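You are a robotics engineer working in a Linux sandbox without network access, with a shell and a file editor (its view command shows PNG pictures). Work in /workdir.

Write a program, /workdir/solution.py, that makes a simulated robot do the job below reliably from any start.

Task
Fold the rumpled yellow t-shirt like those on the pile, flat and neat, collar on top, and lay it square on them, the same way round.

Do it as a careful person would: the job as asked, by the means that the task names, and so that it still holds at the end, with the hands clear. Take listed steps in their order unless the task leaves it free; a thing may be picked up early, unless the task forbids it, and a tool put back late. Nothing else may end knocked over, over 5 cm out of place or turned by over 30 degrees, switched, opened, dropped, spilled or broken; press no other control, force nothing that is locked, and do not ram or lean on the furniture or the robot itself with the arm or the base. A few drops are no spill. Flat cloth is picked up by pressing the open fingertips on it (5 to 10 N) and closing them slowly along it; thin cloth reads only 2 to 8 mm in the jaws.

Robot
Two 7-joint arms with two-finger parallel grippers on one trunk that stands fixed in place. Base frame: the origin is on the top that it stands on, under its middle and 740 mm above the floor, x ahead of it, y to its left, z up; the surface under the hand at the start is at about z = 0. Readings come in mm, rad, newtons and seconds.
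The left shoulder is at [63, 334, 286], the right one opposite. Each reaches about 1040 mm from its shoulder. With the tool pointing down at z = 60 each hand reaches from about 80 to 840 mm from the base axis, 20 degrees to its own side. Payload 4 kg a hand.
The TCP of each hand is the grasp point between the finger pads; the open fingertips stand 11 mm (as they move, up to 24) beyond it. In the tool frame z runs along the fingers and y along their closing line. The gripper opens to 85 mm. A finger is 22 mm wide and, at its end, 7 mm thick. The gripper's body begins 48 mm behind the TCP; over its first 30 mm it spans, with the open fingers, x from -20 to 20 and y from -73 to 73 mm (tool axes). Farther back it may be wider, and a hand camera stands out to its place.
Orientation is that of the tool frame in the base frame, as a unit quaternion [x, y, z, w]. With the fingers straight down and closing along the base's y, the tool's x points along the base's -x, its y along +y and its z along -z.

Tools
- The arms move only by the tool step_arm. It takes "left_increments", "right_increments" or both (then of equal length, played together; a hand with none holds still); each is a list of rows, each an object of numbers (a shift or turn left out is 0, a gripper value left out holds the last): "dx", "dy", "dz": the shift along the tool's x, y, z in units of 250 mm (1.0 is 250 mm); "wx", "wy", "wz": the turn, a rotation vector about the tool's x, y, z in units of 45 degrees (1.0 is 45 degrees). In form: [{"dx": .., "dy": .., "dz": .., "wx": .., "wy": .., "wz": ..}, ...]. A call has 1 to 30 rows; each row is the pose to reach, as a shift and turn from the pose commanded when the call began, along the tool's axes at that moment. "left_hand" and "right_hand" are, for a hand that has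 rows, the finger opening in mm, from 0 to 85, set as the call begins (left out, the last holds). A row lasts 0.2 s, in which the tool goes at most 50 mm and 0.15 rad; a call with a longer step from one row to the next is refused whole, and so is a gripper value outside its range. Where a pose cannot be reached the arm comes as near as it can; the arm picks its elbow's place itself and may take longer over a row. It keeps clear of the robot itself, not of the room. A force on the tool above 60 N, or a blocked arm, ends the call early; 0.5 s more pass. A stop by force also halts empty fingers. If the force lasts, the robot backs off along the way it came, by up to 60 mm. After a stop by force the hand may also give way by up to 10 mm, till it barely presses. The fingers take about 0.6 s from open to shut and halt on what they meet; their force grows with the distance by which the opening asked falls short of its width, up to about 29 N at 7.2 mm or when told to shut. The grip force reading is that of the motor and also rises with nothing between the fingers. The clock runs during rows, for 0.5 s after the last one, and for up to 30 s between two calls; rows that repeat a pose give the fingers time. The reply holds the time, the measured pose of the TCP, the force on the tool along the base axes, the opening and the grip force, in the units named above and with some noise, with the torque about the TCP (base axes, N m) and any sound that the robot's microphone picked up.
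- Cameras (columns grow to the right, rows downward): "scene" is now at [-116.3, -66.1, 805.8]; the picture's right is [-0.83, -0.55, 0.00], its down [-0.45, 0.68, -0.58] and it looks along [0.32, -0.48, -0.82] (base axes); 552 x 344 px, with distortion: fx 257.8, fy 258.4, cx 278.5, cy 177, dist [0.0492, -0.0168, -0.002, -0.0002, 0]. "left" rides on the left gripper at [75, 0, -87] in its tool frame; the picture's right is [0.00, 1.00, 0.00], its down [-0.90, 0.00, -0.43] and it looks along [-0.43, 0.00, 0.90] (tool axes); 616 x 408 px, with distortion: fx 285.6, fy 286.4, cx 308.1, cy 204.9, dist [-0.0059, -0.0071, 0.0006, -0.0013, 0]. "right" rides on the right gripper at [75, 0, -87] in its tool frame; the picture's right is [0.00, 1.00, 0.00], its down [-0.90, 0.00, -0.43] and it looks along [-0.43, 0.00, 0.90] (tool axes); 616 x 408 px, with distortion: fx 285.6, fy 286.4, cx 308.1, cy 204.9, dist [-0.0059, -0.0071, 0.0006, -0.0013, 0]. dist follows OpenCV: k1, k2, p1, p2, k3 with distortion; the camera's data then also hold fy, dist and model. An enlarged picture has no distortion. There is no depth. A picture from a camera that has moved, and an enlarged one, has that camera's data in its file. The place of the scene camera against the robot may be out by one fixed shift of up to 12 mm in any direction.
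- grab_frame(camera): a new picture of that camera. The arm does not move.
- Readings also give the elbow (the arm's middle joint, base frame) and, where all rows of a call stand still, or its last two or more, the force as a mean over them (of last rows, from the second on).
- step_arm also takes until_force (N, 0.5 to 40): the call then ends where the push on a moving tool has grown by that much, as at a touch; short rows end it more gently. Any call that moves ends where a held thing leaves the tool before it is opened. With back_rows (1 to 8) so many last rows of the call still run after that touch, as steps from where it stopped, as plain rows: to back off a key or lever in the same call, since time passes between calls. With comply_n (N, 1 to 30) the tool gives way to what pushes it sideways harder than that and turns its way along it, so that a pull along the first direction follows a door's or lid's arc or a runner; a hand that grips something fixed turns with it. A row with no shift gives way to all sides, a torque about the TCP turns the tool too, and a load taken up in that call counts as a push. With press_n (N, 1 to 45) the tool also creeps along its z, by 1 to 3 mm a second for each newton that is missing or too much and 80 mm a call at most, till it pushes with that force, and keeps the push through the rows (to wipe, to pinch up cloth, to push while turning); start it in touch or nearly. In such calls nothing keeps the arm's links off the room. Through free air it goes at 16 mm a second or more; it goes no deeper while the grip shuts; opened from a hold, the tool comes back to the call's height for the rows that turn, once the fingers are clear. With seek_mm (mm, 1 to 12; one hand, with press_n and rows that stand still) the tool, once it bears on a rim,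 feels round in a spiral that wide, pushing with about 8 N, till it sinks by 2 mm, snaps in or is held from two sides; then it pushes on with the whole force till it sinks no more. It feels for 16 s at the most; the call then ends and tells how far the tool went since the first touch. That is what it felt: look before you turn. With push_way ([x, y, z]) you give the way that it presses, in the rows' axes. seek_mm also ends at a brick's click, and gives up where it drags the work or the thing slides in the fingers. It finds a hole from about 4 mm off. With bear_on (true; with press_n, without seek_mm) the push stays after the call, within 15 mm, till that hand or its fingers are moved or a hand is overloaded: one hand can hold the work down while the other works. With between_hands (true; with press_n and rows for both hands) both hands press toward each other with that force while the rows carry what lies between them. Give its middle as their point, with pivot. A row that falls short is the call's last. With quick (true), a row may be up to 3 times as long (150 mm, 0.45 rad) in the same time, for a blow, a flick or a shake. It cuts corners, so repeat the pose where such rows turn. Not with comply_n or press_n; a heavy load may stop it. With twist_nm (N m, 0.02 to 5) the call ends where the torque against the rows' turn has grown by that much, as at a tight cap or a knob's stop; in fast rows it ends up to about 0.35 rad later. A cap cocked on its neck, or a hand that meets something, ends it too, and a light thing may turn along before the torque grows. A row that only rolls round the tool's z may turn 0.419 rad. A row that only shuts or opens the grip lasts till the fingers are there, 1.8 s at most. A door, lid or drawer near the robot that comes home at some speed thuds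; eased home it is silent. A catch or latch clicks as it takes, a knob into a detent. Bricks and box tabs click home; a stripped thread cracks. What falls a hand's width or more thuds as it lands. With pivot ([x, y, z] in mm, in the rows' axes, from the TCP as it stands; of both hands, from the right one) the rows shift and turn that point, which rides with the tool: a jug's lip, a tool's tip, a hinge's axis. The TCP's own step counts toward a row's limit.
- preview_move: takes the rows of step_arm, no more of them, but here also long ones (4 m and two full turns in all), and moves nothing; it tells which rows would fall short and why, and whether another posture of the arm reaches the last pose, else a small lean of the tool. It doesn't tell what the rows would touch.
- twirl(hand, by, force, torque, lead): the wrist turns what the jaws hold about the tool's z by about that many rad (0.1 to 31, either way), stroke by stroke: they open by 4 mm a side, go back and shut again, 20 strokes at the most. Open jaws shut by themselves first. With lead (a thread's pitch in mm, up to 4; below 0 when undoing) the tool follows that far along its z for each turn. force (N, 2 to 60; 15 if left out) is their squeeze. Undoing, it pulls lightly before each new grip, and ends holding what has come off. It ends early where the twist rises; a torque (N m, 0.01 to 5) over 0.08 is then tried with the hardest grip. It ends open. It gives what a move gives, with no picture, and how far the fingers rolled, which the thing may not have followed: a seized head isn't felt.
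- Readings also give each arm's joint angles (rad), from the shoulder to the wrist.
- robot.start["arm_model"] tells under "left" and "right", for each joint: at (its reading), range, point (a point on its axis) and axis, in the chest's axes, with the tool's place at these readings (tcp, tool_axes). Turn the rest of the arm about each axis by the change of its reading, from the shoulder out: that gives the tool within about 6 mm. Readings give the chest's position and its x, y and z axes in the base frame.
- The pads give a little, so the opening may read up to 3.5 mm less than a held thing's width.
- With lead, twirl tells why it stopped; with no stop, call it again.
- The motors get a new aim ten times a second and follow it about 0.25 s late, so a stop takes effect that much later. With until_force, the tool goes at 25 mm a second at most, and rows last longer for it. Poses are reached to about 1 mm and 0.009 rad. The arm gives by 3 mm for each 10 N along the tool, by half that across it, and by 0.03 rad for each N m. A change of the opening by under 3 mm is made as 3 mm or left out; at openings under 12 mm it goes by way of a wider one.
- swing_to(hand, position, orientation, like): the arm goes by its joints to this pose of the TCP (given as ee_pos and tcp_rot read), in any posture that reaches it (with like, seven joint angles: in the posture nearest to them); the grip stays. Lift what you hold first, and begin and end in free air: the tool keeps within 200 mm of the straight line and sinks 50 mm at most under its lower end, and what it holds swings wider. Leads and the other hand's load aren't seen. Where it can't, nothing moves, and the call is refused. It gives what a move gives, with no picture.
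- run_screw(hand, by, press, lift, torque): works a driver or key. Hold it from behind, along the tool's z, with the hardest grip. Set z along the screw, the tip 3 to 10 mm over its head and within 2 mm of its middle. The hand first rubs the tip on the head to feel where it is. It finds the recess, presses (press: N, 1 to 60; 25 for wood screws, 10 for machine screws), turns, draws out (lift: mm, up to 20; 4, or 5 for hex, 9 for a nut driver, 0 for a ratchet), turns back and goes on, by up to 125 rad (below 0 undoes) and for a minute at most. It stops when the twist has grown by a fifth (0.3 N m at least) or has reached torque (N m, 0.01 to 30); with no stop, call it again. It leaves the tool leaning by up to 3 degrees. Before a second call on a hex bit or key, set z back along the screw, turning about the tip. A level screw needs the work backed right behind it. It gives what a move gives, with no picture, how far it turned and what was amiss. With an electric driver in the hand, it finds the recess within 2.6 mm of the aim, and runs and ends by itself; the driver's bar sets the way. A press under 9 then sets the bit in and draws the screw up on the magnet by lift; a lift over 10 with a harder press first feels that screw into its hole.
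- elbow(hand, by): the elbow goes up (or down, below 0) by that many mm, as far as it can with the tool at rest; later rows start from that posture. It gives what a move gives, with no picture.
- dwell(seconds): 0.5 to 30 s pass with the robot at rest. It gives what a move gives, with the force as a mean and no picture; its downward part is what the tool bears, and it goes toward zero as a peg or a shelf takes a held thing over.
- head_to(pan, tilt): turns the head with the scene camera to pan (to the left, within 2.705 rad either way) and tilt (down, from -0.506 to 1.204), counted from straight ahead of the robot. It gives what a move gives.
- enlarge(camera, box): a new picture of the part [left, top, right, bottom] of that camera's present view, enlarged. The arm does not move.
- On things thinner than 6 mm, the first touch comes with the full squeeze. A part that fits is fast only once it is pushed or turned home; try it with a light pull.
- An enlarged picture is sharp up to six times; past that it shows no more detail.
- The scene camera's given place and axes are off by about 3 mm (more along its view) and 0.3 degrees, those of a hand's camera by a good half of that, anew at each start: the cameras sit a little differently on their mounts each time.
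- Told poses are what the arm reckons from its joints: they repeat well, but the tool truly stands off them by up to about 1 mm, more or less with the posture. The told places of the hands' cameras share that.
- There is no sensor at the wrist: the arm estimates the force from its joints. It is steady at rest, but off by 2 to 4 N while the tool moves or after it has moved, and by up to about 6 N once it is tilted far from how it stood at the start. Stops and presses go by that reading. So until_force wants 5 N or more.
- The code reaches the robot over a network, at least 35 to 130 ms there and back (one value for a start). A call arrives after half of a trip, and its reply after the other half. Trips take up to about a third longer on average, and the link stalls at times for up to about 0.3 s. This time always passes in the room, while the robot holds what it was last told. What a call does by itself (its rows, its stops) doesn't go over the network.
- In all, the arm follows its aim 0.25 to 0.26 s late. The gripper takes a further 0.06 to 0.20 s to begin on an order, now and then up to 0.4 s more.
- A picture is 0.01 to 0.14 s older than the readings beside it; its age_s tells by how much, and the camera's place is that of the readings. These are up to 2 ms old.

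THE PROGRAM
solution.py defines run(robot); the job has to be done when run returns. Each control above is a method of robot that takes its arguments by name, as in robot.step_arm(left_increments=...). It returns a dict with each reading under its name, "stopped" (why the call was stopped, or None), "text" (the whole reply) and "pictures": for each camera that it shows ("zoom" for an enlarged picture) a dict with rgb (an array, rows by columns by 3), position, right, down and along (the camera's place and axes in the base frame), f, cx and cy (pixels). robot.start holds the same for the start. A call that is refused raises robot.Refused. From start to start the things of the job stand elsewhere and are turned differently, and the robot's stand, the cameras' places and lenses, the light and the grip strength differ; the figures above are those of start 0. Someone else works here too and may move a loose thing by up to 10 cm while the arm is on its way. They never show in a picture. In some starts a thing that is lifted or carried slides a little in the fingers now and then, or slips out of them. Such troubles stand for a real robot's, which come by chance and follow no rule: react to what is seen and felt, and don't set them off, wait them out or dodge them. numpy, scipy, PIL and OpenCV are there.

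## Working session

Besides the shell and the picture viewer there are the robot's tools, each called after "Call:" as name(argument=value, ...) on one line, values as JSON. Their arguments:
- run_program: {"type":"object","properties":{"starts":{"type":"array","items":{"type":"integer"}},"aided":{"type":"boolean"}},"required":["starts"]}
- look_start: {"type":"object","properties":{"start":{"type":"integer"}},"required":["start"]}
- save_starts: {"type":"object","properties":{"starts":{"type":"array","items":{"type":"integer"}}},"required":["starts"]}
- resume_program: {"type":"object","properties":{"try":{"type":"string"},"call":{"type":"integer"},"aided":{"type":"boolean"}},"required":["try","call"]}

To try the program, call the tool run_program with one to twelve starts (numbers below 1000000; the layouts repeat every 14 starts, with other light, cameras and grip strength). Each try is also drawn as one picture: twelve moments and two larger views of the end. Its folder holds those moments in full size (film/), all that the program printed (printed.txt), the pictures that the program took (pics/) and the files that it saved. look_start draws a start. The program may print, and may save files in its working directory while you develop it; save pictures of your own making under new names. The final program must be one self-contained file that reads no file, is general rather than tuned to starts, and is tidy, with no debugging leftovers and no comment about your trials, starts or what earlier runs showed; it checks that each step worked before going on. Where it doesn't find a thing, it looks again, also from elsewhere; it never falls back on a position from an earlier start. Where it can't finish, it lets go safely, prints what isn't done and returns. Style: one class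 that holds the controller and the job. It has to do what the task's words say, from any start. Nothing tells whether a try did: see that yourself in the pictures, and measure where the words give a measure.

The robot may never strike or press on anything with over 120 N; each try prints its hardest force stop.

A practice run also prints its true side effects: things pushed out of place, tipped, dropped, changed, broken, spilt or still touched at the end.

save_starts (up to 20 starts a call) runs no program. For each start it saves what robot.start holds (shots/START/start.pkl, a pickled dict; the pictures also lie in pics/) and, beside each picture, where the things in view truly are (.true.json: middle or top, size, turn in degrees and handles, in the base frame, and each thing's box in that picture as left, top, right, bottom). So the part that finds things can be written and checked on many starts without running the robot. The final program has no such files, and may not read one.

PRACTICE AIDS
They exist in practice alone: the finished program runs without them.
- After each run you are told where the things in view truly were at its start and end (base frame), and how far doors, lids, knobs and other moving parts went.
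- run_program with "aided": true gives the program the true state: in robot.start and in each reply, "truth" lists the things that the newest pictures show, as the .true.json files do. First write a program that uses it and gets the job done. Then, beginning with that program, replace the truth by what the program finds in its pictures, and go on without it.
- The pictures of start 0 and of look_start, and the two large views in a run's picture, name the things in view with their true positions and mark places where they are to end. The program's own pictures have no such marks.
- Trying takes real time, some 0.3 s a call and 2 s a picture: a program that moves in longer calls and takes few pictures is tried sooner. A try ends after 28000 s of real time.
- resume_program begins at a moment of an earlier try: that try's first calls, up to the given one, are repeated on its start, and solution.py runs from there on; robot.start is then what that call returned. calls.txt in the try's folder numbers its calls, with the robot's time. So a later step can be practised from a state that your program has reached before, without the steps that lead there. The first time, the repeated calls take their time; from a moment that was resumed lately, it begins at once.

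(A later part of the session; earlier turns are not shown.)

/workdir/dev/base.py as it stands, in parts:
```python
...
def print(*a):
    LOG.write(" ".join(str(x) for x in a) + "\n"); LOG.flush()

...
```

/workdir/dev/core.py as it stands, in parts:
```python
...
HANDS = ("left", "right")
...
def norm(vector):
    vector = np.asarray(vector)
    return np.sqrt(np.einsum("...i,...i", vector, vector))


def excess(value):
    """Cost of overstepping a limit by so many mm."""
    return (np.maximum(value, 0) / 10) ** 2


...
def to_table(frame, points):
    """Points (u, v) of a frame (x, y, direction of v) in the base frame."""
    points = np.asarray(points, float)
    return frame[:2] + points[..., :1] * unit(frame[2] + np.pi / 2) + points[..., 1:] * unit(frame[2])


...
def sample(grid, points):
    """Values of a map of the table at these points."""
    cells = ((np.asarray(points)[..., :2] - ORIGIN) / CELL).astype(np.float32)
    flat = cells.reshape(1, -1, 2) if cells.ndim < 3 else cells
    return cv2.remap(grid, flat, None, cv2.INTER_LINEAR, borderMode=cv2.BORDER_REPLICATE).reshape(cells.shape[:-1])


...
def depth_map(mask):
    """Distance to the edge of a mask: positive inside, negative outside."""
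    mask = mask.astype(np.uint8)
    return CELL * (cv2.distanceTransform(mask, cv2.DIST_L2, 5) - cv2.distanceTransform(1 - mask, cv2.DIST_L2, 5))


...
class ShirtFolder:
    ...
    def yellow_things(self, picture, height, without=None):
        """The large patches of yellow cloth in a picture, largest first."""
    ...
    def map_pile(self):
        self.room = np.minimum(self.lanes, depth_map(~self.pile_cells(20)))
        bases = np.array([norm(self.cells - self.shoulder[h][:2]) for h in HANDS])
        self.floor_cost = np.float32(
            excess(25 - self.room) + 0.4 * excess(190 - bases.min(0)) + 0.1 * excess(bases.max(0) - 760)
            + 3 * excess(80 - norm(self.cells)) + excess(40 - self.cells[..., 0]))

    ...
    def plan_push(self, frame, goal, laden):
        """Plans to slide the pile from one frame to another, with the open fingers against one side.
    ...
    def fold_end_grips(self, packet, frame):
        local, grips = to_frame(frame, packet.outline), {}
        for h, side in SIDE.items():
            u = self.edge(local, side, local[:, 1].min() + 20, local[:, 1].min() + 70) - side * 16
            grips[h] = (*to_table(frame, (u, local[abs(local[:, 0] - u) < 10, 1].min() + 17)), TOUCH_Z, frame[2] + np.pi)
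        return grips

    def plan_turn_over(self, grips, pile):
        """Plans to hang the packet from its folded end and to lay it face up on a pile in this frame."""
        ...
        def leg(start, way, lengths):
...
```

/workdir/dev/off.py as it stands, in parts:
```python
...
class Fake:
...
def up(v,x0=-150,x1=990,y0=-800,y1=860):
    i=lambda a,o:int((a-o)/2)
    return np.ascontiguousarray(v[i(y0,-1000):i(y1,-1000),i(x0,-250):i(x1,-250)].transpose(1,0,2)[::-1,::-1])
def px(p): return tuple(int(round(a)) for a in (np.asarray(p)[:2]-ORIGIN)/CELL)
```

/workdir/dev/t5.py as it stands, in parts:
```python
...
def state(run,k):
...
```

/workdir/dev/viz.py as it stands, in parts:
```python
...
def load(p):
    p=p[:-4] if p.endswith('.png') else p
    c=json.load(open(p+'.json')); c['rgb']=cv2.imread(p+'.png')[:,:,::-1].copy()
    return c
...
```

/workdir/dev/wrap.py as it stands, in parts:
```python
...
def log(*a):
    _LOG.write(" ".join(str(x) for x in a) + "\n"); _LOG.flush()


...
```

```bash
cd /workdir; sed -n 860,1130p dev/core.py
```

```text
        inner = np.array(list(itertools.product(np.linspace(-0.44, 0.44, 9), np.linspace(20, 200, 7))))
        outer = np.r_[[(u, -30) for u in np.linspace(-0.5, 0.5, 9)],
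                      [(u, v) for u in (-0.62, 0.62) for v in np.linspace(10, 170, 6)]]
        best = 0, None
        for left, right in itertools.permutations(tips, 2):
            span = norm(left.point - right.point)
            if 250 < span < 345:
                frame = np.array([*(left.point + right.point) / 2, bearing(left.point - right.point) - np.pi / 2])
                covered, spilled = (sample(shirt.mask, to_table(frame, part * [span, 1])).mean() for part in (inner, outer))
                score = covered - spilled - abs(span - 2 * HALF_BODY + 6) / 400
                if score > best[0]:
                    best = score, (left.point, right.point)
        return best

    def find_shoulders(self, shirt, tips):
        """The frame of a shirt whose sleeves and shoulders lie spread out, or None."""
        pattern = self.pattern()
        chest = np.array(list(itertools.product(np.linspace(-130, 130, 7), np.linspace(270, 370, 4))))
        best = 9.5, None
        for left, right in itertools.permutations(tips, 2):
            if 380 < norm(left.point - right.point) < 530:
                angle = bearing(left.point - right.point) - np.pi / 2
                guess = np.array([*((left.point + right.point) / 2 - 310 * unit(angle)), angle])
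                frame, off = self.fit(shirt, pattern[pattern[:, 1] > 300], guess)
                misfit = np.percentile(abs(off), 80) + 100 * (1 - sample(shirt.mask, to_table(frame, chest)).mean())
                if misfit < best[0]:
                    best = misfit, frame
        return best[1]

    def overlap(self, shirt, frame):
        """The share of their joint area that the shirt has in common with the flat pattern in this frame."""
        corners = np.int32(np.round((to_table(frame, self.pattern()) - ORIGIN) / CELL))
        flat = cv2.fillPoly(np.zeros_like(shirt.mask), [corners], 1)
        return (flat & shirt.mask).sum() / (flat | shirt.mask).sum()

    def hem_corners(self, local):
        return np.array([self.extreme(local, (side, -1.2)) for side in (1, -1)])

    def flaws(self, shirt, frame):
        """The frame of the opened shirt, and by how many mm its parts fall short of lying flat."""
        pattern = self.pattern()
        sides = pattern[(abs(pattern[:, 0]) == HALF_BODY) & (pattern[:, 1] > 65) & (pattern[:, 1] < 215)]
        top = pattern[(abs(pattern[:, 0]) < 125) & (pattern[:, 1] > 300)]
        frame, off = self.fit(shirt, np.r_[sides, top], frame)
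        local = to_frame(frame, shirt.outline)
        hem = local[(local[:, 1] < 150) & (abs(local[:, 0]) < 135), 1]
        upper = local[local[:, 1] > 215, 0]
        corners = -sample(shirt.depth, to_table(frame, [(HALF_BODY, 0), (-HALF_BODY, 0)]))
        return frame, SimpleNamespace(sides=abs(off[:len(sides)]).max(), top=abs(off[len(sides):]).max(),
                                      hem=max(np.percentile(hem, 80) if len(hem) else 150, corners.max() - 10),
                                      sleeves=240 - min(upper.max(initial=0), -upper.min(initial=0)))

    @staticmethod
    def hem_grips(left, right):
        frame = np.array([*right, bearing(left - right) - np.pi / 2])
        return [(*to_table(frame, (u, 9)), TOUCH_Z, frame[2] + np.pi) for u in (norm(left - right) - 10, 10)]

    @staticmethod
    def shoulder_grips(shirt, frame):
        local = to_frame(frame, shirt.outline)
        points = [local[np.argmin(abs(local[:, 0] - s * 140) - 0.3 * local[:, 1])] - (s * 5, 12) for s in (1, -1)]
        return [(*to_table(frame, p), TOUCH_Z, frame[2] + s * 0.45) for s, p in zip((1, -1), points)]

    def lay_face_down(self, grips, by_hem, face_up, stretch):
        """Lifts the opened shirt by its hem or shoulders, left grip first, and lays it face down.

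        Where the arms would cross, it is laid sideways for the next lift. Returns the name of
        the move, or None if the grips are out of reach.
        """
        wanted, slack = grips[::-1] if face_up else grips, 5 if by_hem else 8
        plan = self.plan_lift(*wanted, slack)
        direct = plan.cost < 0.5 * FEASIBLE
        if not direct:
            other = self.plan_lift(*wanted[::-1], slack)
            direct = plan.cost < other.cost
            plan = plan if direct else other
        if plan.cost > FEASIBLE:
            return None
        if direct and by_hem:
            onward = self.plan_lift(*wanted, slack, to_work=True)
            if onward.running[onward.marks[-1]] < plan.cost + 30 and onward.cost < plan.cost + 2 * FEASIBLE:
                plan = onward
        span = self.lift(plan, 32, 10 * stretch)
        if direct and by_hem:
            plan = self.plan_lay(self.pair_tracks({h: self.here(h) for h in HANDS}, self.work_stations(span)))
            if span < 350 and plan.cost < 2 * FEASIBLE:
                self.finish_lay(plan, to_table(self.work, (0, 220)))
                return HEM_TO_WORK
        sideways = np.array([-0.25, 0, 0.17, 0.34])
        angles = np.linspace(0.1, np.pi - 0.1, 11) if direct else np.r_[sideways, np.pi - sideways]
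        headings = angles + np.pi / 2 * (1 if direct == by_hem else -1)
        self.lay_for_hem(span, by_hem, list(zip(angles, headings)))
        return HEM if by_hem else SHOULDERS

    def smooth(self, shirt, frame, flaws, moves):
        """Lifts the opened shirt by the end that lies better, so that the other end falls straight."""
        recent = [{HEM: True, HEM_TO_WORK: True, SHOULDERS: False}.get(move) for move in moves[-2:]]
        by_hem = flaws.hem < 22 or flaws.top > (30 if recent[-1:] == [True] else 13)
        if recent == [by_hem] * 2 and moves[-1] != HEM or moves[-3:] == [HEM] * 3:
            by_hem = not by_hem
        if len(list(itertools.takewhile(MISHAP.__eq__, reversed(moves)))) % 2:
            by_hem = not by_hem
        corners = to_table(frame, self.hem_corners(to_frame(frame, shirt.outline)))
        for end in (by_hem, not by_hem):
            grips = self.hem_grips(*corners) if end else self.shoulder_grips(shirt, frame)
            stretch = norm(corners[0] - corners[1]) < 300 if end else flaws.top > 15
            move = self.lay_face_down(grips, end, shirt.ink > 1500, stretch)
            if move:
                return move
        return None

    def open_up(self, shirt, moves):
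        """Lifts the rumpled shirt by its shoulders or hem if they show, else by two tips or by one."""
        tips, last = self.tips(shirt), moves[-1] if moves else MISHAP
        face_up, move, held = shirt.ink > 1500, None, self.released
        if last not in (MISHAP, SHOULDERS):
            frame = self.find_shoulders(shirt, tips)
            if frame is not None:
                move = self.lay_face_down(self.shoulder_grips(shirt, frame), False, face_up, False)
        if last in (HEM, HEM_TO_WORK):
            # The hem was held away from its seams: the next hold is at the other end.
            across = unit(bearing(held[0] - held[1]) + np.pi / 2)
            tips = [tip for tip in tips if abs((tip.point - held[0]) @ across) > 200] or tips
        elif last != MISHAP and not move:
            likeness, hem = self.find_hem(shirt, tips)
            if likeness > 0.76:
                move = self.lay_face_down(self.hem_grips(*hem), True, face_up, norm(hem[0] - hem[1]) < 300)
        if move:
            return move
        if last != MISHAP and moves[-3:] != [PAIR] * 3:
            plan = self.choose_pair(tips, held if last in (PAIR, SHOULDERS) else None)
            if plan:
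                span = self.lift(plan, 38, 6)
                self.lay_down(span, 330 if span > 430 else 420)
                return PAIR
        self.draw_out(self.choose_tip(shirt, tips))
        return TIP

    def spread_out(self):
        """Lifts and lays the shirt until it lies flat, face down, on the working place."""
        moves = []
        while self.lifts < LIFTS:
            shirt = self.find_shirt()
            frame, move = self.fit(shirt, self.pattern())[0], None
            try:
                if self.overlap(shirt, frame) > 0.76 and moves[-4:] != [MISHAP] * 4:
                    frame, flaws = self.flaws(shirt, frame)
                    slack = 2 * (moves.count(HEM_TO_WORK) - 1)
                    if (moves[-1:] == [HEM_TO_WORK] and shirt.ink < 300 and max(flaws.sides, flaws.top) < 12 + slack
                            and flaws.hem < 18 + 3 * slack and flaws.sleeves < 58 + 2 * slack
                            and abs(wrap(frame[2] - self.work[2])) < 0.4):
                        return shirt, frame
                    move = self.smooth(shirt, frame, flaws, moves)
                moves.append(move or self.open_up(shirt, moves))
            except Trouble as trouble:
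                print(f"Trying again: {trouble}.")
                self.let_go()
                moves.append(MISHAP)
            self.lifts += 1
        raise Trouble("the shirt would not lie flat")

    def choose_pair(self, tips, held):
        """Plans the next lift of a shirt whose hem does not show: by its ends, or else by a fresh tip."""
        pairs = []
        for a, b in itertools.combinations(tips, 2):
            span = norm(a.point - b.point)
            if held is None:
                merit = span / 4 if span > 200 else -np.inf
            else:
                across = unit(bearing(held[0] - held[1]) + np.pi / 2)
                old, fresh = sorted((a, b), key=lambda tip: abs((tip.point - held[0]) @ across))
                merit = abs((fresh.point - held[0]) @ across) / 4 - abs(span - 340) / 12 if span > 220 else -np.inf
                merit += 25 * (norm(held - old.point).min() < 60)
            if merit > -np.inf:
                pairs.append((merit - 80 * (a.fill + b.fill) + 8 * self.random.random(), a, b))
        plans = [(merit, self.plan_lift(*map(self.tip_grip, order))) for merit, a, b in sorted(pairs, key=lambda pair: -pair[0])[:4]
                 for order in ((a, b), (b, a))]
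        plans = [(plan.cost / 4 - merit, plan) for merit, plan in plans if plan.cost < FEASIBLE]
        return min(plans, key=lambda option: option[0])[1] if plans else None

    # -------------------------------------------------------------------- folding

    def plan_either_way(self, tracks, tilt=0.0):
        """Plans a visit of two tracks, giving each to the hand that suits it."""
        return min((self.plan_visit(dict(zip(HANDS, order)), tilt, neat=True) for order in (tracks, tracks[::-1])),
                   key=lambda plan: plan.cost)

    @staticmethod
    def side_tracks(frame, side, grips, edges):
        """Arcs that carry the grips (u, v) over, so that the folded side's edge runs through edges (u)."""
        tracks = []
        for (u, v), edge in zip(grips, edges):
            crease = edge - side * 5
            arm = abs(u - crease)
            arc = [(arm, TOUCH_Z), (0.8 * arm, 26 + 0.45 * arm), (0.1 * arm, 26 + 0.8 * arm),
                   (-0.6 * arm, 34 + 0.45 * arm), (8 - arm, 35)]
            tracks.append([(*to_table(frame, (crease + side * out, v)), z, frame[2] + side * np.pi / 2) for out, z in arc])
        return tracks

    def half_tracks(self, frame, grips, top):
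        """Tracks that carry the hem's corners (u, v) up the back, leaving the pile's length below top (v)."""
        crease = top - self.pile.size[1] - 12
        tracks = []
        for u, v in grips:
            arm = crease - v
            arc = [(v, TOUCH_Z), (crease - 10, TOUCH_Z + 0.9 * arm), (crease + arm - 25, 80), (crease + arm, 48)]
            tracks.append([(*to_table(frame, (u, along)), z, frame[2] + np.pi) for along, z in arc])
        return tracks

    def choose_work_place(self):
        """Picks where the shirt is spread out: on bare table, with every fold in easy reach."""
        blurred = cv2.GaussianBlur(np.minimum(self.floor_cost, 60), (0, 0), 65)
        self.work_middle = self.cells.reshape(-1, 2)[np.argmin(blurred)]
        grips = [(s * u, v) for s in (1, -1) for u, v in ((142, 18), (162, 318))]
        hems = self.cells[::8, ::8][self.floor_cost[::8, ::8] < 5]
        places = []
        for angle in np.linspace(-1.5, 1.5, 13):
            pinches = hems[:, None] + to_table(np.array([0, 0, angle]), grips)
            costs = self.site_costs(hems, angle) + (8 * excess(62 - sample(self.room, pinches))
                                                    + excess(165 - norm(pinches))).sum(1)
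            for _ in range(3):
                best = np.argmin(costs)
                places.append((costs[best], np.array([*hems[best], angle])))
                costs = costs + 1e4 * (norm(hems - hems[best]) < 35)
        least = np.inf
        frames = [frame for _, frame in sorted(places, key=lambda place: place[0])[:18]]
        for _ in range(5):
            before = least
            for frame in frames:
                cost = self.site_costs(frame[None, :2], frame[2])[0]
                for step_cost in self.work_costs(frame):
                    cost += step_cost
                    if cost > least:
                        break
                else:
                    least, self.work = cost, frame
            if before - least < 8:
                return
            frames = self.work + np.r_[np.eye(3), -np.eye(3), [[1, 0, -1], [-1, 0, 1]]] * [14, 24, 0.06]

    def site_costs(self, hems, angle):
        """Costs of spreading the shirt out with its hem's middle at these places."""
        points = hems[:, None] + to_table(np.array([0, 0, angle]), self.pattern())
        return (25 * np.minimum(sample(self.floor_cost, points), 200).mean(1) + 4 * abs(angle)
                + 10 * excess(72 - norm(points).min(1))
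                + 2.5 * (norm(points.mean(1) - self.work_middle) / 100) ** 2
                + 12 * abs(wrap(angle + np.pi - self.pile.frame[2])))

    def work_costs(self, frame):
        """Costs of the folds and of the last lay, for a shirt in this frame."""
        half = self.pile.size[0] / 2
        yield self.plan_visit({h: [(*p, frame[2] + s * np.pi / 2) for p in self.slope(
            to_table(frame, (s * 135, 14)), frame[2] + np.pi, LENGTH)[::-1]] for h, s in SIDE.items()}).cost
        yield self.plan_either_way(self.half_tracks(frame, [(half - 16, 14), (16 - half, 14)], LENGTH), 0.1).cost
        for s in (1, -1):
            yield self.plan_side(frame, s, (s * 142, 18), (s * 200, 318), [s * half] * 2).cost

    def plan_side(self, frame, side, hem, sleeve, edges):
        """Plans a side fold; the sleeve is gripped as far out as the room allows."""
        best = None
        for inward in (0, 19, 38):
            if best is None or inward < min(best.cost, abs(sleeve[0]) - 135):
                grips = [hem, (sleeve[0] - side * inward, sleeve[1])]
                plan = self.plan_either_way(self.side_tracks(frame, side, grips, edges))
                plan.cost += inward
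                best = plan if best is None or plan.cost < best.cost else best
        return best

    @staticmethod
    def extreme(local, way):
        """The point of an outline that lies farthest that way."""
```

```bash
cd /workdir; sed -n 1130,1410p dev/core.py
```

```text
        """The point of an outline that lies farthest that way."""
        if not len(local):
            raise Trouble("the shirt has lost its shape")
        reach = local @ way / norm(np.asarray(way, float))
        return local[reach > reach.max() - 2].mean(0)

    @staticmethod
    def edge(local, side, low, high):
        """Where the outline runs on one side (u), between two values of v."""
        band = local[(local[:, 1] > low) & (local[:, 1] < high) & (side * local[:, 0] > 0), 0]
        if not len(band):
            raise Trouble("the shirt has lost its shape")
        return np.median(band)

    def fold(self, plan, opening, what):
        if plan.cost > 2 * FEASIBLE:
            raise Trouble(f"{what} is out of reach")
        self.pinch(plan, opening)
        self.carry_out(plan, 3, -4, 32)
        self.release(plan)

    def fold_sides(self, shirt, frame):
        """Folds both sides, with their sleeves, onto the back; returns the strip and its frame."""
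        half = self.pile.size[0] / 2
        for side in (1, -1):
            local = to_frame(frame, shirt.outline)
            hem = self.extreme(local, (side, -1.2)) + [-side * 15, 17]
            tip = self.extreme(local[abs(local[:, 1] - 320) < 25], (side, 0.3)) - [side * 17, 5]
            edges = [side * half] * 2
            if side < 0:
                edges = [(self.edge(local, 1, *band) - 3 * half) / 2 for band in ((30, 100), (280, 360))]
            # A sleeve that lies tucked under comes out on top, pointing outward: it is folded farther in.
            edges[1] += side * (3 - np.clip((190 - side * tip[0]) / 4, 0, 7))
            self.fold(self.plan_side(frame, side, hem, tip, edges), 26, "the side")
            shirt, frame = self.check_side(frame, side)
        return shirt, frame

    def check_side(self, frame, side):
        """Looks at a side fold and turns in a sleeve that sticks out over it; returns the shirt and its frame."""
        half = self.pile.size[0] / 2
        pattern = self.pattern(half, half if side < 0 else 1000)
        self.shirt_at = to_table(frame, pattern).mean(0)
        for tucked in (False, True):
            shirt = self.find_shirt(8)
            frame = self.fit(shirt, pattern[abs(pattern[:, 0]) <= HALF_BODY], frame)[0]
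            local = to_frame(frame, shirt.outline)
            u, v = self.extreme(local, (side, 0))
            if tucked or v < 230 or side * (u - self.edge(local, side, 130, 220)) < 23:
                break
            track = [(*point[:3], frame[2]) for point in self.side_tracks(frame, side, [(u - side * 10, v)], [side * 55])[0]]
            self.fold(min((self.plan_visit({h: track}) for h in HANDS), key=lambda plan: plan.cost), 26, "the sleeve")
        if side * u > half + 30:
            raise Trouble("a side fold did not hold")
        return shirt, frame

    def fold_in_half(self, strip, frame):
        """Folds the hem up over the back; returns the packet, still face down, and its frame."""
        local = to_frame(frame, strip.outline)
        hem = np.median(local[(local[:, 1] < 60) & (abs(local[:, 0]) < 80), 1])
        grips = [(self.edge(local, side, hem + 15, hem + 70) - side * 17, hem + 14) for side in (1, -1)]
        self.fold(self.plan_either_way(self.half_tracks(frame, grips, local[:, 1].max()), 0.1), 38, "the hem")
        self.shirt_at = to_table(frame, (0, LENGTH - self.pile.size[1] / 2))
        return self.check_packet(frame[2])

    def check_packet(self, toward):
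        packet = self.find_shirt(16, 400)
        frame, size = self.packet_frame(packet, toward)
        if abs(size - self.pile.size).max() > 25 + 4 * self.failures or packet.squareness < 0.895 - 0.015 * self.failures:
            raise Trouble("the folded shirt is not neat")
        return packet, frame

    # ------------------------------------------------------------------- stacking

    def plan_push(self, frame, goal, laden):
        """Plans to slide the pile from one frame to another, with the open fingers against one side.

        Beside a laden pile the hand leans only along that side, so that it keeps off the shirt on top.
        """
        shift = to_frame(frame, goal[:2])
        axis = np.argmax(abs(shift))
        side = -np.sign(shift[axis]) * np.eye(2)[axis]
        points = [to_table(at, side * (self.pile.size / 2 + gap)) for at, gap in ((frame, 40), (goal, 11), (goal, 36))]
        hand, best = self.nearer_hand((points[0] + points[1]) / 2), None
        for lean in (0, 0.13, -0.13):
            if best is None or best.cost > 40:
                track = [(*point, PUSH_Z + 30 * abs(lean), goal[2] + axis * np.pi / 2, lean, 0 if laden else np.nan)
                         for point in points]
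                plan = self.plan_visit({hand: track}, -lean, tall=-100, neat=True)
                best = plan if best is None or plan.cost < best.cost else best
        return best

    def push(self, goal):
        plan = self.plan_push(self.pile.frame, goal, self.laden)
        if plan.cost > 2 * FEASIBLE:
            raise Trouble("the side of the pile is out of reach")
        self.approach(plan, 85, True)
        self.carry_out(plan, 3, 4, 22)
        self.pile.frame = goal
        self.map_pile()
        self.carry_out(plan, 4, 6, 35)
        self.carry_out(plan, 6, -1, 110)

    def slide(self, goal, without=None):
        """Pushes the pile until it is seen near the goal."""
        for _ in range(4):
            if norm(self.pile.frame[:2] - goal[:2]) < 28:
                return
            try:
                self.push(goal)
            except Trouble as trouble:
                print(f"Trying again: {trouble}.")
                self.let_go()
            # A shirt that lies badly on the pile may hide its outline.
            with suppress(*[Trouble] * self.laden):
                self.locate_pile(without)
        if norm(self.pile.frame[:2] - goal[:2]) > 42:
            raise Trouble("the pile would not slide")

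    def return_pile(self):
        while self.way_back:
            self.slide(self.way_back[-1])
            self.way_back.pop()

    def fold_end_grips(self, packet, frame):
        local, grips = to_frame(frame, packet.outline), {}
        for h, side in SIDE.items():
            u = self.edge(local, side, local[:, 1].min() + 20, local[:, 1].min() + 70) - side * 16
            grips[h] = (*to_table(frame, (u, local[abs(local[:, 0] - u) < 10, 1].min() + 17)), TOUCH_Z, frame[2] + np.pi)
        return grips

    def plan_turn_over(self, grips, pile):
        """Plans to hang the packet from its folded end and to lay it face up on a pile in this frame."""
        gap, grasp = np.subtract(*grips.values())[:2], np.add(*grips.values())[:2] / 2
        angle, span = np.pi / 2 + wrap(bearing(gap) - np.pi / 2), norm(gap)
        stations = [(*(grasp + out * unit(angle - np.pi / 2)), z, angle, span) for out, z in ((15, 80), (125, 290))]
        stations += [(*to_table(pile, (0, out - self.pile.size[1] / 2)), self.pile.top + z,
                      np.pi / 2 + wrap(pile[2] - np.pi), span)
                     for out, z in ((312, 300), (282, 250), (242, 222), (108, 115), (54, 71))]
        # Both hands lean alike, so that the packet hangs square between them.
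        tracks = {h: [*track[:-4], *((*point, -lean) for point, lean in zip(track[-4:], (0.25, 0.25, 0.38, 0.48)))]
                  for h, track in self.pair_tracks(grips, stations).items()}
        return self.plan_visit(tracks, 0.12, tall=2 * LOW, neat=True)

    def choose_route(self, packet, grips):
        """Frames through which the pile is slid, in one or two legs, to where both hands reach it."""
        home, size = self.pile.frame, self.pile.size
        rim = np.array(list(itertools.product(np.linspace(-0.5, 0.5, 5), repeat=2))) * size
        free = np.minimum(self.lanes, -packet.depth - 25)

        def leg(start, way, lengths):
            # What the pile stands close to, it may slide along; it keeps clear of all else.
            cost, wanted = 0, np.clip(sample(free, to_table(start, rim)) - 35, -10, 14)
            for length in lengths:
                frame = start + [*length * unit(way), 0]
                room = sample(free, to_table(frame, rim))
                if room.min() < -35:
                    return
                cost = max(cost, (2 * excess(15 - room) + 30 * excess(wanted - room)).max())
                yield frame, cost + length / 60

        routes = []
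        for way in home[2] + np.arange(4) * np.pi / 2:
            for corner, cost in leg(home, way, range(40, 500, 20)):
                routes.append((cost, [home, corner]))
                for side in (1, -1):
                    routes += [(cost + more + 8, [home, corner, berth])
                               for berth, more in leg(corner, way + side * np.pi / 2, range(60, 360, 30))]
        guesses = [cost + max(norm(to_table(route[-1], (0, -size[1] / 2)) - self.shoulder[h][:2]) for h in HANDS) / 8
                   for cost, route in routes]
        least, best = np.inf, None
        for i in np.argsort(guesses)[:200]:
            cost, route = routes[i]
            for start, goal in zip(route, route[1:]):
                cost += (self.plan_push(start, goal, False).cost + self.plan_push(goal, start, True).cost) / 3
            if cost < least:
                cost += self.plan_turn_over(grips, route[-1]).cost
            if cost < least:
                least, best = cost, route
        if least > 3 * FEASIBLE:
            raise Trouble("the pile cannot be brought within reach of both hands")
        return best

    def turn_over(self, packet, frame):
        plan = self.plan_turn_over(self.fold_end_grips(packet, frame), self.pile.frame)
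        if plan.cost > 3 * FEASIBLE:
            raise Trouble("the pile is out of reach")
        self.pinch(plan, 44)
        self.laden = True
        self.carry_out(plan, 3, -7, 32)
        self.stay(HANDS, 8)
        if not all(self.holds(h) for h in HANDS):
            raise Trouble("the shirt slipped out of the fingers")
        self.carry_out(plan, -7, -4, 14)
        self.release(plan)

    def stack(self, packet, frame):
        """Slides the pile to where both hands reach it and turns the packet over onto it."""
        without = packet.depth > -18
        self.locate_pile(without)
        route = self.choose_route(packet, self.fold_end_grips(packet, frame))
        for start, goal in zip(route, route[1:]):
            self.way_back.append(start)
            self.slide(goal, without)
        for retry in (False, True):
            try:
                return self.turn_over(*(self.check_packet(frame[2]) if retry else (packet, frame)))
            except Trouble:
                if retry or self.laden:
                    raise
                self.let_go()

    def pat(self):
        """Pats the shirt on the pile flat, lightly: a squeeze would make it slide."""
        pile, hand = self.pile, self.nearer_hand(self.pile.frame[:2])
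        spots = [(u, v) for v in (-0.41, -0.2, 0, 0.18, 0.35) for u in (-0.26, 0.26)]
        plan = self.plan_visit({hand: [(*to_table(pile.frame, pile.size * spot), pile.top + 90, pile.frame[2] + np.pi / 2, 0)
                                       for spot in spots]}, tall=2 * LOW, neat=True)
        self.approach(plan, 45, False)
        for i in range(3, 3 + len(spots)):
            over = self.pose[hand]
            self.step({hand: [over - [0, 0, z, 0, 0, 0] for z in range(9, 46, 9)]}, until_force=6)
            self.follow({hand: [over]}, 30)
            self.carry_out(plan, i, i + 1)
        self.carry_out(plan, -3, -1, 110)

    def misfit(self):
        """By how many mm the shirt on the pile stands out over the pile's outline."""
        stack = self.view_pile(self.pile.frame[:2], self.pile.top + THICKNESS)[1]
        offset = to_frame(self.pile.frame, stack.emblem) - self.pile.emblem - (0, 10)
        if stack.ink < 0.8 * self.pile.ink or abs(offset).max() > 24 + self.failures:
            raise Trouble("the print of the shirt does not lie like those on the pile")
        return (abs(to_frame(self.pile.frame, stack.outline)) - self.pile.size / 2).max()

    def clear_pile(self):
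        """Takes the shirt off the pile, unless enough of it lies on the table to be taken there."""
        things = self.yellow_things(self.look_at(self.pile.frame[:2], PERCH_Z, 180), 5, self.pile_cells(45))
        if things:
            self.shirt_at = things[0].middle
        else:
            spot = to_table(self.pile.frame, self.random.uniform(-30, 30, 2))
            self.draw_out((*spot, TOUCH_Z + self.pile.top + 10, self.pile.frame[2]))
        self.laden = False

    # ------------------------------------------------------------------- the job

    def attempt(self):
        self.choose_work_place()
        if self.laden:
            self.clear_pile()
        self.stack(*self.fold_in_half(*self.fold_sides(*self.spread_out())))
        self.pat()
        misfit = self.misfit()
        self.return_pile()
        if max(misfit, (self.locate_pile() - self.pile.size).max() - 10) > 19 + 2 * self.failures:
            raise Trouble("the shirt does not lie square on the pile")

    def do_job(self):
        try:
            self.withdraw()
            self.survey()
            while self.failures < ATTEMPTS and self.lifts < LIFTS:
                try:
                    self.attempt()
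                    print("The shirt lies folded on the pile.")
                    return
                except Trouble as trouble:
                    self.failures += 1
                    print(f"Attempt {self.failures} failed: {trouble}.")
                    self.let_go()
                    self.return_pile()
            print("Not done: the shirt does not lie neatly folded on the pile.")
        except Trouble as trouble:
            print(f"Not done: {trouble}." + " The pile is not back in its place." * bool(self.way_back))
            with suppress(Trouble):
                self.let_go()


def run(robot):
    ShirtFolder(robot).do_job()
```

```bash
cd /workdir; export OMP_NUM_THREADS=1; diff dev/core_v9.py dev/core.py; grep -n "choose_route\|check_packet\|Attempt\|Trying" runs/040_start144/log.txt | cut -c1-260; ls runs/040_start144 | head
```

```text
39,40c39,40
< LIFTS = 50            # most lifts spent on spreading the shirt out, over all attempts
< ATTEMPTS = 5
---
> LIFTS = 36            # most lifts spent on spreading the shirt out, over all attempts
> ATTEMPTS = 4
173c173
<         cost += 3 * excess(170 - norm(point[:, :2] - self.shoulder[OTHER[hand]][:2]))
---
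>         cost += 3 * sum(excess(gap - norm(point[:, :2] - self.shoulder[h][:2])) for h, gap in ((hand, 150), (OTHER[hand], 170)))
359c359,360
<                 if setbacks > 2 or max(norm(np.array(self.reply[h + "_ft_force"])) for h in hands) > 25:
---
>                 if (setbacks > 3 or "leant on" in self.reply["text"]
>                         or max(norm(np.array(self.reply[h + "_ft_force"])) for h in hands) > 25):
361a363,365
>                 # A pose on the way that is missed twice is left out.
>                 if setbacks > 1:
>                     reached = max(reached, clock[1] * (len(clock) > 2))
427c431,434
<         self.stay(hands, 3, press_n=7)
---
>         for _ in range(4):
>             self.stay(hands, 3, press_n=7)
>             if min(self.reply[h + "_ft_force"][2] for h in hands) > 3.5:
>                 break
796c803,806
<         """Hangs the shirt from both hands, with stretch just short of taut; returns their distance."""
---
>         """Hangs the shirt from both hands and returns their distance.
> 
>         With stretch, and if both grips are firm, the shirt is drawn out to that many mm short of taut.
>         """
799c809
<         if stretch:
---
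>         if stretch and min(self.reply[h + "_gripper_force"] for h in HANDS) > 3.6:
1152c1162
<             edges[1] -= side * np.clip((190 - side * tip[0]) / 4, 0, 7)
---
>             edges[1] += side * (3 - np.clip((190 - side * tip[0]) / 4, 0, 7))
1196c1206
<         Beside a laden pile the hand stays upright, so that it keeps off the shirt on top.
---
>         Beside a laden pile the hand leans only along that side, so that it keeps off the shirt on top.
1201,1203c1211,1219
<         track = [(*to_table(at, side * (self.pile.size / 2 + gap)), PUSH_Z, goal[2] + axis * np.pi / 2, 0, 0 if laden else np.nan)
<                  for at, gap in ((frame, 40), (goal, 11), (goal, 36))]
<         return self.plan_visit({self.nearer_hand(np.add(track[0], track[1])[:2] / 2): track}, tall=-100, neat=True)
---
>         points = [to_table(at, side * (self.pile.size / 2 + gap)) for at, gap in ((frame, 40), (goal, 11), (goal, 36))]
>         hand, best = self.nearer_hand((points[0] + points[1]) / 2), None
>         for lean in (0, 0.13, -0.13):
>             if best is None or best.cost > 40:
>                 track = [(*point, PUSH_Z + 30 * abs(lean), goal[2] + axis * np.pi / 2, lean, 0 if laden else np.nan)
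>                          for point in points]
>                 plan = self.plan_visit({hand: track}, -lean, tall=-100, neat=True)
>                 best = plan if best is None or plan.cost < best.cost else best
>         return best
1264c1280,1281
<             cost = 0
---
>             # What the pile stands close to, it may slide along; it keeps clear of all else.
>             cost, wanted = 0, np.clip(sample(free, to_table(start, rim)) - 35, -10, 14)
1267,1268c1284,1285
<                 room = sample(free, to_table(frame, rim)).min()
<                 if room < -35:
---
>                 room = sample(free, to_table(frame, rim))
>                 if room.min() < -35:
1270c1287
<                 cost = max(cost, 2 * excess(15 - room) + 30 * excess(-10 - room))
---
>                 cost = max(cost, (2 * excess(15 - room) + 30 * excess(wanted - room)).max())
1325c1342
<         """Presses the shirt on the pile flat with the open fingertips."""
---
>         """Pats the shirt on the pile flat, lightly: a squeeze would make it slide."""
1333c1350
<             self.step({hand: [over - [0, 0, z, 0, 0, 0] for z in range(10, 71, 10)]}, until_force=10)
---
>             self.step({hand: [over - [0, 0, z, 0, 0, 0] for z in range(9, 46, 9)]}, until_force=6)
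1352,1353c1369,1370
<             self.draw_out((*to_table(self.pile.frame, (0, self.pile.size[1] / 4)), TOUCH_Z + self.pile.top + 10,
<                            self.pile.frame[2]))
---
>             spot = to_table(self.pile.frame, self.random.uniform(-30, 30, 2))
>             self.draw_out((*spot, TOUCH_Z + self.pile.top + 10, self.pile.frame[2]))
292:[421s 1953r] > check_packet (-1.05)
303:   < check_packet ({area=37460.00 box=((284.86, -36.77), (190.01, 213.51), 32.28) middle=[278. -33.] squareness=0.92 ink=0.00}, [284.86 -36.77  -1.01])
318:[440s 1975r] > choose_route ({area=37460.00 box=((284.86, -36.77), (190.01, 213.51), 32.28) middle=[278. -33.] squareness=0.92 ink=0.00}, dict)
319:   < choose_route ([ 586.15 -481.52    1.63], [ 366.53 -494.44    1.63], [ 355.96 -314.75    1.63])
calls.txt
film
film.png
log.txt
pics
printed.txt
room.png
shot01.png
shot02.png
shot03.png
```

```bash
cd /workdir; cat dev/wrap.py; cat dev/off.py
```

```text
# ---------------------------------------------------------------- development only
import time as _time, traceback as _tb, pickle as _pk
np.set_printoptions(precision=2, suppress=True, linewidth=220)
_LOG = open("log.txt", "w")
_T0 = _time.time()
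def log(*a):
    _LOG.write(" ".join(str(x) for x in a) + "\n"); _LOG.flush()


class Spy:
    def __init__(self, robot):
        self._r, self.start, self.Refused, self.n, self.t, self.pics = robot, robot.start, robot.Refused, 0, 0, 0
    def __getattr__(self, name):
        def call(**k):
            self.n += 1
            try:
                r = getattr(self._r, name)(**k)
            except self.Refused as e:
                log("  REFUSED", name, str(e)[:400]); raise
            if "left_ee_pos" in r:
                self.t = r["time"]
                hs = [h for h in HANDS if h + "_increments" in k or k.get("hand") == h]
                opt = {a: b for a, b in k.items() if not a.endswith("_increments") and a not in ("position", "orientation", "like")}
                log(f"  #{self.n} [{r['time']:.1f}] {name[:4]}", len(k.get(hs[0] + "_increments", [])) if hs else "", opt,
                    *(f"|{h[0]} {np.round(r[h+'_ee_pos']).astype(int).tolist()} F={r[h+'_ft_force']} w={r[h+'_width']} g={r[h+'_gripper_force']} j={np.round(r[h+'_joint angles'],1).tolist()}" for h in hs),
                    ("STOPPED " + str(r["stopped"])) if r["stopped"] else "")
                note = [l for l in r["text"].split("\n") if not l.startswith(("left_", "right_", "time", "chest", "head", "left joints", "right joints", "stops so far"))]
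                if note: log("    NOTE", str(note)[:500])
            elif r.get("pictures"):
                log(f"  #{self.n} picture", k)
                t = r.get("truth")
                if t:
                    t = t["things"] if isinstance(t, dict) else t
                    for o in t:
                        if o["name"] == "yellow t-shirt" and o.get("own_corners"):
                            log("    TRUTH", np.array(o["own_corners"], int).tolist(), np.array(o["neck"], int).tolist(), o.get("lies_open"), o.get("top_z"))
                            log("    CORNERS", np.array(o["corners"], int).tolist(), o["centre"])
                        elif o["name"].startswith("folded") and o.get("centre"):
                            log("    TRUTH pile", o["centre"], o["yaw"])
            return r
        return call


def _brief(x):
    if isinstance(x, SimpleNamespace):
        return "{" + " ".join(f"{k}={_brief(v)}" for k, v in vars(x).items() if k in ("cost", "point", "fill", "area", "middle", "squareness", "ink", "box", "sides", "top", "hem", "sleeves")) + "}"
    if isinstance(x, (tuple, list)):
        return "(" + ", ".join(_brief(v) for v in x[:9]) + ")"
    if isinstance(x, np.ndarray):
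        return str(x) if x.size < 13 else f"arr(max {abs(x).max():.0f})"
    if isinstance(x, dict):
        return "dict"
    return f"{x:.2f}" if isinstance(x, (float, np.floating)) else str(x)


def _traced(name):
    plain = getattr(ShirtFolder, name)
    static = isinstance(ShirtFolder.__dict__[name], staticmethod)
    def method(self, *a, **k):
        if name not in QUIET: log(f"[{self.robot.t:.0f}s {_time.time() - _T0:.0f}r] > {name}", _brief(a))
        try:
            out = plain(*a, **k) if static else plain(self, *a, **k)
        except Trouble as e:
            log("  TROUBLE in", name, e); raise
        if out is not None: log(f"   < {name}", _brief(out))
        if name == "find_shirt": self.shot(out)
        if name in ("survey", "choose_work_place", "locate_pile", "measure_pile"):
            log("   state", self.pile, self.work, self.work_middle)
        if name == "choose_work_place":
            _pk.dump({k: getattr(self, k) for k in ("pile", "work", "work_middle")}, open("state.pkl", "wb"))
            cv2.imwrite("room.png", np.clip(self.lanes + 128, 0, 255).astype(np.uint8))
        if name in ("pinch", "finish_lay"): log("   poses", {h: p[a[0].marks[3 if name == "pinch" else -4]] for h, p in a[0].poses.items()})
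        return out
    return method


class Dev(ShirtFolder):
    shots = 0
    def shot(self, thing):
        self.shots += 1
        v = thing.view.astype(np.uint8).copy()
        px = lambda p: tuple(int(round(a)) for a in (np.asarray(p)[:2] - ORIGIN) / CELL)
        for p in thing.outline[::3]: v[px(p)[::-1]] = (255, 255, 255)
        for t in ShirtFolder.tips(thing): cv2.line(v, px(t.point), px(t.point + 25 * unit(t.line)), (255, 0, 0), 1)
        for h in HANDS:
            cv2.circle(v, px(self.shoulder[h]), 23, (0, 255, 255), 1)
        cv2.circle(v, px((0, 0)), 25, (0, 255, 255), 1)
        cx, cy = px(thing.middle)
        v = cv2.getRectSubPix(v, (340, 340), (cx, cy)).transpose(1, 0, 2)[::-1, ::-1, ::-1].copy()
        cv2.putText(v, f"{self.shots} t={self.robot.t:.0f} #{self.robot.n} {np.round(thing.middle).astype(int)}", (3, 13), 0, 0.42, (255, 255, 255))
        cv2.imwrite(f"shot{self.shots:02d}.png", v)


QUIET = ("tips", "find_shoulders", "find_hem", "flaws", "fit", "plan_lift", "overlap")
for _name in ("survey locate_pile measure_pile choose_work_place find_shirt tips find_hem find_shoulders flaws overlap draw_out lay_face_down choose_pair pinch lift lay_down finish_lay "
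              "let_go spread_out smooth open_up fold_sides fold_in_half check_packet push slide choose_route stack fold turn_over pat misfit clear_pile return_pile attempt").split():
    if _name in ShirtFolder.__dict__:
        setattr(Dev, _name, _traced(_name))


def restore(f, run):
    vars(f).update(_pk.load(open(f"/workdir/runs/{run}/state.pkl", "rb")))
    f.lanes = cv2.imread(f"/workdir/runs/{run}/room.png", 0).astype(np.float32) - 128
    f.map_pile()


def peek(f, hand):
    """Head picture of a hand."""
    p = f.pose[hand][:3] - [0, 0, 100]
    f.robot.head_to(pan=float(bearing(p)), tilt=float(np.arctan2(806 - p[2], norm(p[:2]))))
    f.robot.enlarge(camera="scene", box=[166, 87, 386, 257])


def run(robot):
    try:
        job(Dev(Spy(robot)))
    except BaseException:
        log(_tb.format_exc()); print(_tb.format_exc().splitlines()[-1])
    log("END", _time.time() - _T0)


import sys,pickle,time; sys.path.insert(0,'/workdir/dev')
from viz import *
import core
from core import *
np.set_printoptions(precision=2,suppress=True,linewidth=200)
class Fake:
    def __init__(s,n): s.start=pickle.load(open(f'/workdir/shots/{n%14}/start.pkl','rb'))
    def dwell(s,**k): return s.start
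def setup(s,talk=False):
    f=ShirtFolder(Fake(s))
    pic=load(sorted(glob.glob(f'/workdir/runs/009_start{s}/pics/*_scene.png'))[-1])
    th=f.yellow_things(pic,30)
    if talk: print(s,[(np.round(t.middle),int(t.area),round(float(t.squareness),2),t.ink) for t in th])
    pile=max(th,key=lambda t:t.ink); heap=min(th,key=lambda t:t.ink)
    fr,size=f.packet_frame(pile,bearing(np.array(pile.box[0])-pile.emblem))
    tr=json.load(open(f'/workdir/shots/{s}/pics/000_scene.true.json'))['things']
    fr[:2]=[o for o in tr if o['name'].startswith('folded')][0]['centre'][:2]
    f.pile=SimpleNamespace(frame=fr,size=np.array([185.,223]),top=38,ink=4700,emblem=np.array([0,-35.]))
    if talk: print(fr,size)
    f.map_table(pic,heap); f.shirt_at=heap.middle
    return f,heap,pic
def up(v,x0=-150,x1=990,y0=-800,y1=860):
    i=lambda a,o:int((a-o)/2)
    return np.ascontiguousarray(v[i(y0,-1000):i(y1,-1000),i(x0,-250):i(x1,-250)].transpose(1,0,2)[::-1,::-1])
def px(p): return tuple(int(round(a)) for a in (np.asarray(p)[:2]-ORIGIN)/CELL)
```

```bash
cd /workdir; export OMP_NUM_THREADS=1; cat > dev/t41.py <<'E'
import sys,re; sys.path.insert(0,'/workdir/dev')
from off import *
run=sys.argv[1]
d=f'/workdir/runs/{run}'; f=ShirtFolder(Fake(0))
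st=pickle.load(open(d+'/state.pkl','rb')); vars(f).update(st)
f.lanes=cv2.imread(d+'/room.png',0).astype(np.float32)-128; f.map_pile()
print(st)
for l in open(d+'/log.txt'):
    if '< choose_route' in l: R=[np.array(x.split(),float) for x in re.findall(r'\[([^\]]*)\]',l)]; print(l)
rim = np.array(list(itertools.product(np.linspace(-0.5, 0.5, 5), repeat=2))) * f.pile.size
for fr in R: print(np.round(sample(f.lanes,to_table(fr,rim))).reshape(5,5))
v=np.clip(f.lanes+128,0,255).astype(np.uint8); v=cv2.cvtColor(v,cv2.COLOR_GRAY2BGR); v[f.lanes<0]=(0,0,160)
for fr in R: cv2.polylines(v,[np.array([px(p) for p in to_table(fr,np.array([(-.5,-.5),(.5,-.5),(.5,.5),(-.5,.5)])*f.pile.size)])],True,(0,255,0))
cv2.imwrite('v/s.png',up(v))
E
rm -f v/s.png; python3 dev/t41.py 040_start144
```

```text
{'pile': namespace(frame=array([ 573.  , -490.  ,    1.57]), size=array([184.35, 224.96]), top=39.10431039365966, ink=4876.0, emblem=array([  1.75, -37.25])), 'work': array([138.  , 216.  ,  -1.13]), 'work_middle': array([252.,   2.])}
   < choose_route ([ 586.15 -481.52    1.63], [ 366.53 -494.44    1.63], [ 355.96 -314.75    1.63])

[[ 32.  34.  36.  37.  32.]
 [ 79.  80.  82.  83.  34.]
 [125. 126. 127.  91.  35.]
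 [ 85.  98. 127.  92.  36.]
 [ 39.  63. 113.  94.  37.]]
[[  3.  49. 105.  97.  42.]
 [ -2.  56. 111. 114.  76.]
 [ -1.  54. 111. 127. 118.]
 [  2.  55. 102. 108. 127.]
 [ -2.  50.  58.  65. 104.]]
[[ 86.  33.   9.  14.  15.]
 [105.  70.  47.  56.  61.]
 [127. 115.  93. 100. 105.]
 [110. 127. 127. 127. 127.]
 [ 71. 112. 127. 127. 127.]]
```

View /workdir/v/s.png

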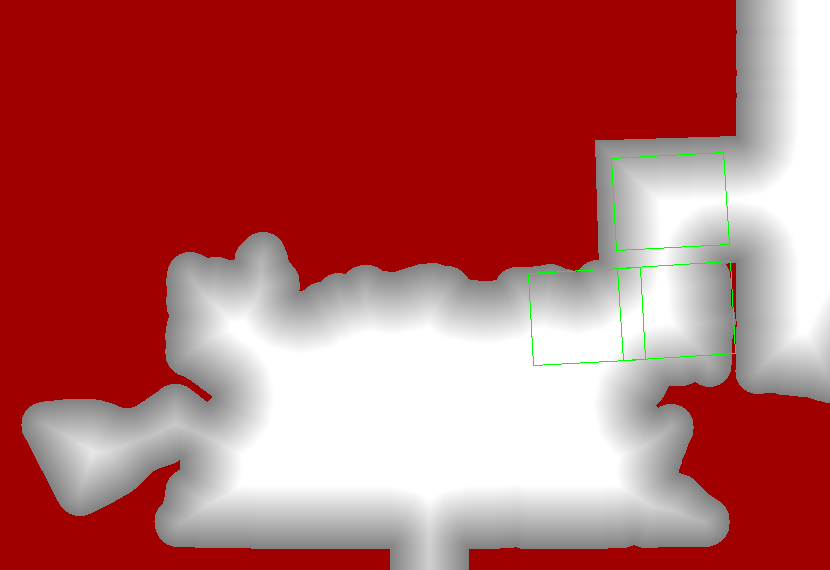

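```bash
cd /workdir; export OMP_NUM_THREADS=1; cat > dev/t42.py <<'E'
import sys,re; sys.path.insert(0,'/workdir/dev')
from off import *
run=sys.argv[1]
d=f'/workdir/runs/{run}'; f=ShirtFolder(Fake(0))
st=pickle.load(open(d+'/state.pkl','rb')); vars(f).update(st)
f.lanes=cv2.imread(d+'/room.png',0).astype(np.float32)-128; f.map_pile()
fs=[x for x in sorted(glob.glob(f'{d}/pics/*.png'),key=lambda p:int(os.path.basename(p).split('_')[0])) if '/000_' not in x]
n=-1
for l in open(d+'/log.txt'):
    if ' picture ' in l: n+=1
    if '< check_packet' in l: m=n; fr=np.array(re.findall(r'\[([^\]]*)\]',l)[-1].split(),float)
    if '< choose_route' in l: R=[np.array(x.split(),float) for x in re.findall(r'\[([^\]]*)\]',l)]; f.pile.frame=R[0]; f.map_pile()
pk=min(f.yellow_things(load(fs[m]),16),key=lambda t:norm(t.middle-fr[:2])); pk.depth=depth_map(pk.mask)
g=f.fold_end_grips(pk,fr)
rim = np.array(list(itertools.product(np.linspace(-0.5, 0.5, 5), repeat=2))) * f.pile.size
free = np.minimum(f.lanes, -pk.depth - 25)
for a,b in zip(R,R[1:]):
    wanted=np.clip(sample(free, to_table(a, rim)) - 35, -10, 14)
    for k in np.linspace(0.1,1,10):
        room=sample(free,to_table(a+k*(b-a),rim)); c=2 * excess(15 - room) + 30 * excess(wanted - room)
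        print(np.round(a+k*(b-a)),round(float(c.max())),rim[c.argmax()],room[c.argmax()],wanted[c.argmax()])
    print(f.plan_push(a,b,False).cost,f.plan_push(b,a,True).cost)
print(f.plan_turn_over(g,R[-1]).cost)
for dy in (0,-15,-30,-45,-60): print(dy,f.plan_turn_over(g,R[-1]+[0,dy,0]).cost)
E
python3 dev/t42.py 040_start144
```

```text
[ 564. -483.    2.] 0 [ -92.17 -112.48] 54.125 -2.8125
[ 542. -484.    2.] 41 [  92.17 -112.48] -6.4570312 3.8125
[ 520. -485.    2.] 19 [  92.17 -112.48] -2.8085938 3.8125
[ 498. -487.    2.] 117 [  46.09 -112.48] -5.0625 14.0
[ 476. -488.    2.] 93 [  46.09 -112.48] -3.0 14.0
[ 454. -489.    2.] 92 [   0.   -112.48] -2.9375 14.0
[ 432. -491.    2.] 99 [  46.09 -112.48] -3.5625 14.0
[ 410. -492.    2.] 84 [   0.   -112.48] -2.125 14.0
[ 388. -493.    2.] 98 [   0.   -112.48] -3.4375 14.0
[ 367. -494.    2.] 83 [ -46.09 -112.48] -2.0 14.0
2.918241510456836 29.829172340645787
[ 365. -476.    2.] 0 [ -92.17 -112.48] 10.75 -10.0
[ 364. -459.    2.] 0 [ -92.17 -112.48] 28.6875 -10.0
[ 363. -441.    2.] 0 [ -92.17 -112.48] 46.625 -10.0
[ 362. -423.    2.] 2 [-92.17 112.48] 6.0615234 6.7285156
[ 361. -405.    2.] 12 [-92.17 112.48] 1.453125 6.7285156
[ 360. -387.    2.] 1 [-92.17 112.48] 6.876953 6.7285156
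[ 359. -369.    2.] 13 [-92.17  56.24] 7.625 14.0
[ 358. -351.    2.] 59 [-92.17  56.24] 0.5 14.0
[ 357. -333.    2.] 19 [-92.17  56.24] 6.3125 14.0
[ 356. -315.    2.] 9 [-92.17   0.  ] 8.65625 14.0
2.407472512627347 6.066863123534773
40.05310142666847
0 40.05310142666847
-15 43.67310179414223
-30 48.663187757042785
-45 66.54679055978089
-60 83.76219767551967
```

```bash
cd /workdir; export OMP_NUM_THREADS=1; python3 - <<'E'
s=open('dev/core.py').read()
s=s.replace('''        def leg(start, way, lengths):
            # What the pile stands close to, it may slide along; it keeps clear of all else.
            cost, wanted = 0, np.clip(sample(free, to_table(start, rim)) - 35, -10, 14)
''','''        def leg(start, way, lengths, margin):
            # What the pile stands close to, it may slide along; it keeps the margin from all else.
            cost, wanted = 0, np.clip(sample(free, to_table(start, rim)) - 35, -10, margin)
''')
s=s.replace("leg(home, way, range(40, 500, 20)):","leg(home, way, range(40, 500, 20), -10):")
s=s.replace("range(60, 360, 30))]","range(60, 360, 30), 14)]")
s=s.replace('''        guesses = [cost + max(norm(to_table(route[-1], (0, -size[1] / 2)) - self.shoulder[h][:2]) for h in HANDS) / 8
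                   for cost, route in routes]
''','''        reach = np.array([[norm(to_table(route[-1], (0, -size[1] / 2)) - self.shoulder[h][:2]) for h in HANDS]
                          for _, route in routes]).reshape(-1, 2).max(1)
        guesses = [cost for cost, _ in routes] + reach / 8 + excess(reach - 900)
''')
open('dev/core.py','w').write(s)
E
time python3 dev/t40.py 040_start{116,144,158,104,108,109,100,105,111} 039_start{60,57,66,67}
```

```text
start116 old ([ 581 -486, [ 381 -494, [ 373 -314) new [[581, -486], [361, -495], [356, -345]] push [2, 3] [2, 4] turn 43 10s
start144 old ([ 586 -481, [ 366 -494, [ 355 -314) new [[586, -482], [347, -496], [336, -316]] push [2, 2] [2, 13] turn 38 22s
start158 old ([ 580 -487, [ 360 -496, [ 354 -346) new [[580, -487], [341, -497], [335, -347]] push [2, 4] [3, 15] turn 48 27s
2.951904245724968 3.1517417546682855
start104 old ([ 681 -486, [ 441 -495, [ 433 -315) new [[681, -486], [441, -495], [435, -346]] push [4, 2] [3, 1] turn 47 26s
start108 old ([ 697 -466, [ 438 -482, [ 429  -332) new [[698, -466], [438, -482], [430, -332]] push [4, 2] [5, 1] turn 45 17s
start109 old ([ 783 -582    1 ], [ 444 -593     1 ], [ 435 -324    1 ]) new [[784, -583], [444, -592], [436, -323]] push [11, 2] [3, 1] turn 36 32s
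start100 old ([687.   680., [687.   400.) new [[687, 680], [687, 400]] push [8] [3] turn 40 26s
start105 old ([635 681, [642 361) new [[636, 681], [643, 361]] push [5] [3] turn 34 12s
start111 old ([687 683, [694 343) new [[688, 683], [695, 323]] push [8] [3] turn 37 14s
start60 old ([ 581 -486    1 ], [ 382 -492    1 ], [ 377 -342    1 ]) new [[582, -486], [342, -493], [338, -343]] push [2, 4] [3, 13] turn 69 25s
start57 old ([ 683 -484, [ 423  -495, [ 415 -316) new [[683, -485], [423, -495], [416, -315]] push [3, 2] [4, 2] turn 35 23s
start66 old ([ 686.   -496., [ 426.   -496., [ 426.   -286.) new [[686, -496], [366, -496], [366, -316]] push [4, 2] [3, 4] turn 32 19s
start67 old ([ 781 -577, [ 401  -585, [ 396  -345) new [[781, -578], [381, -586], [377, -346]] push [12, 3] [3, 1] turn 42 26s
real	4m46.114s
user	4m45.956s
sys	0m0.196s
```

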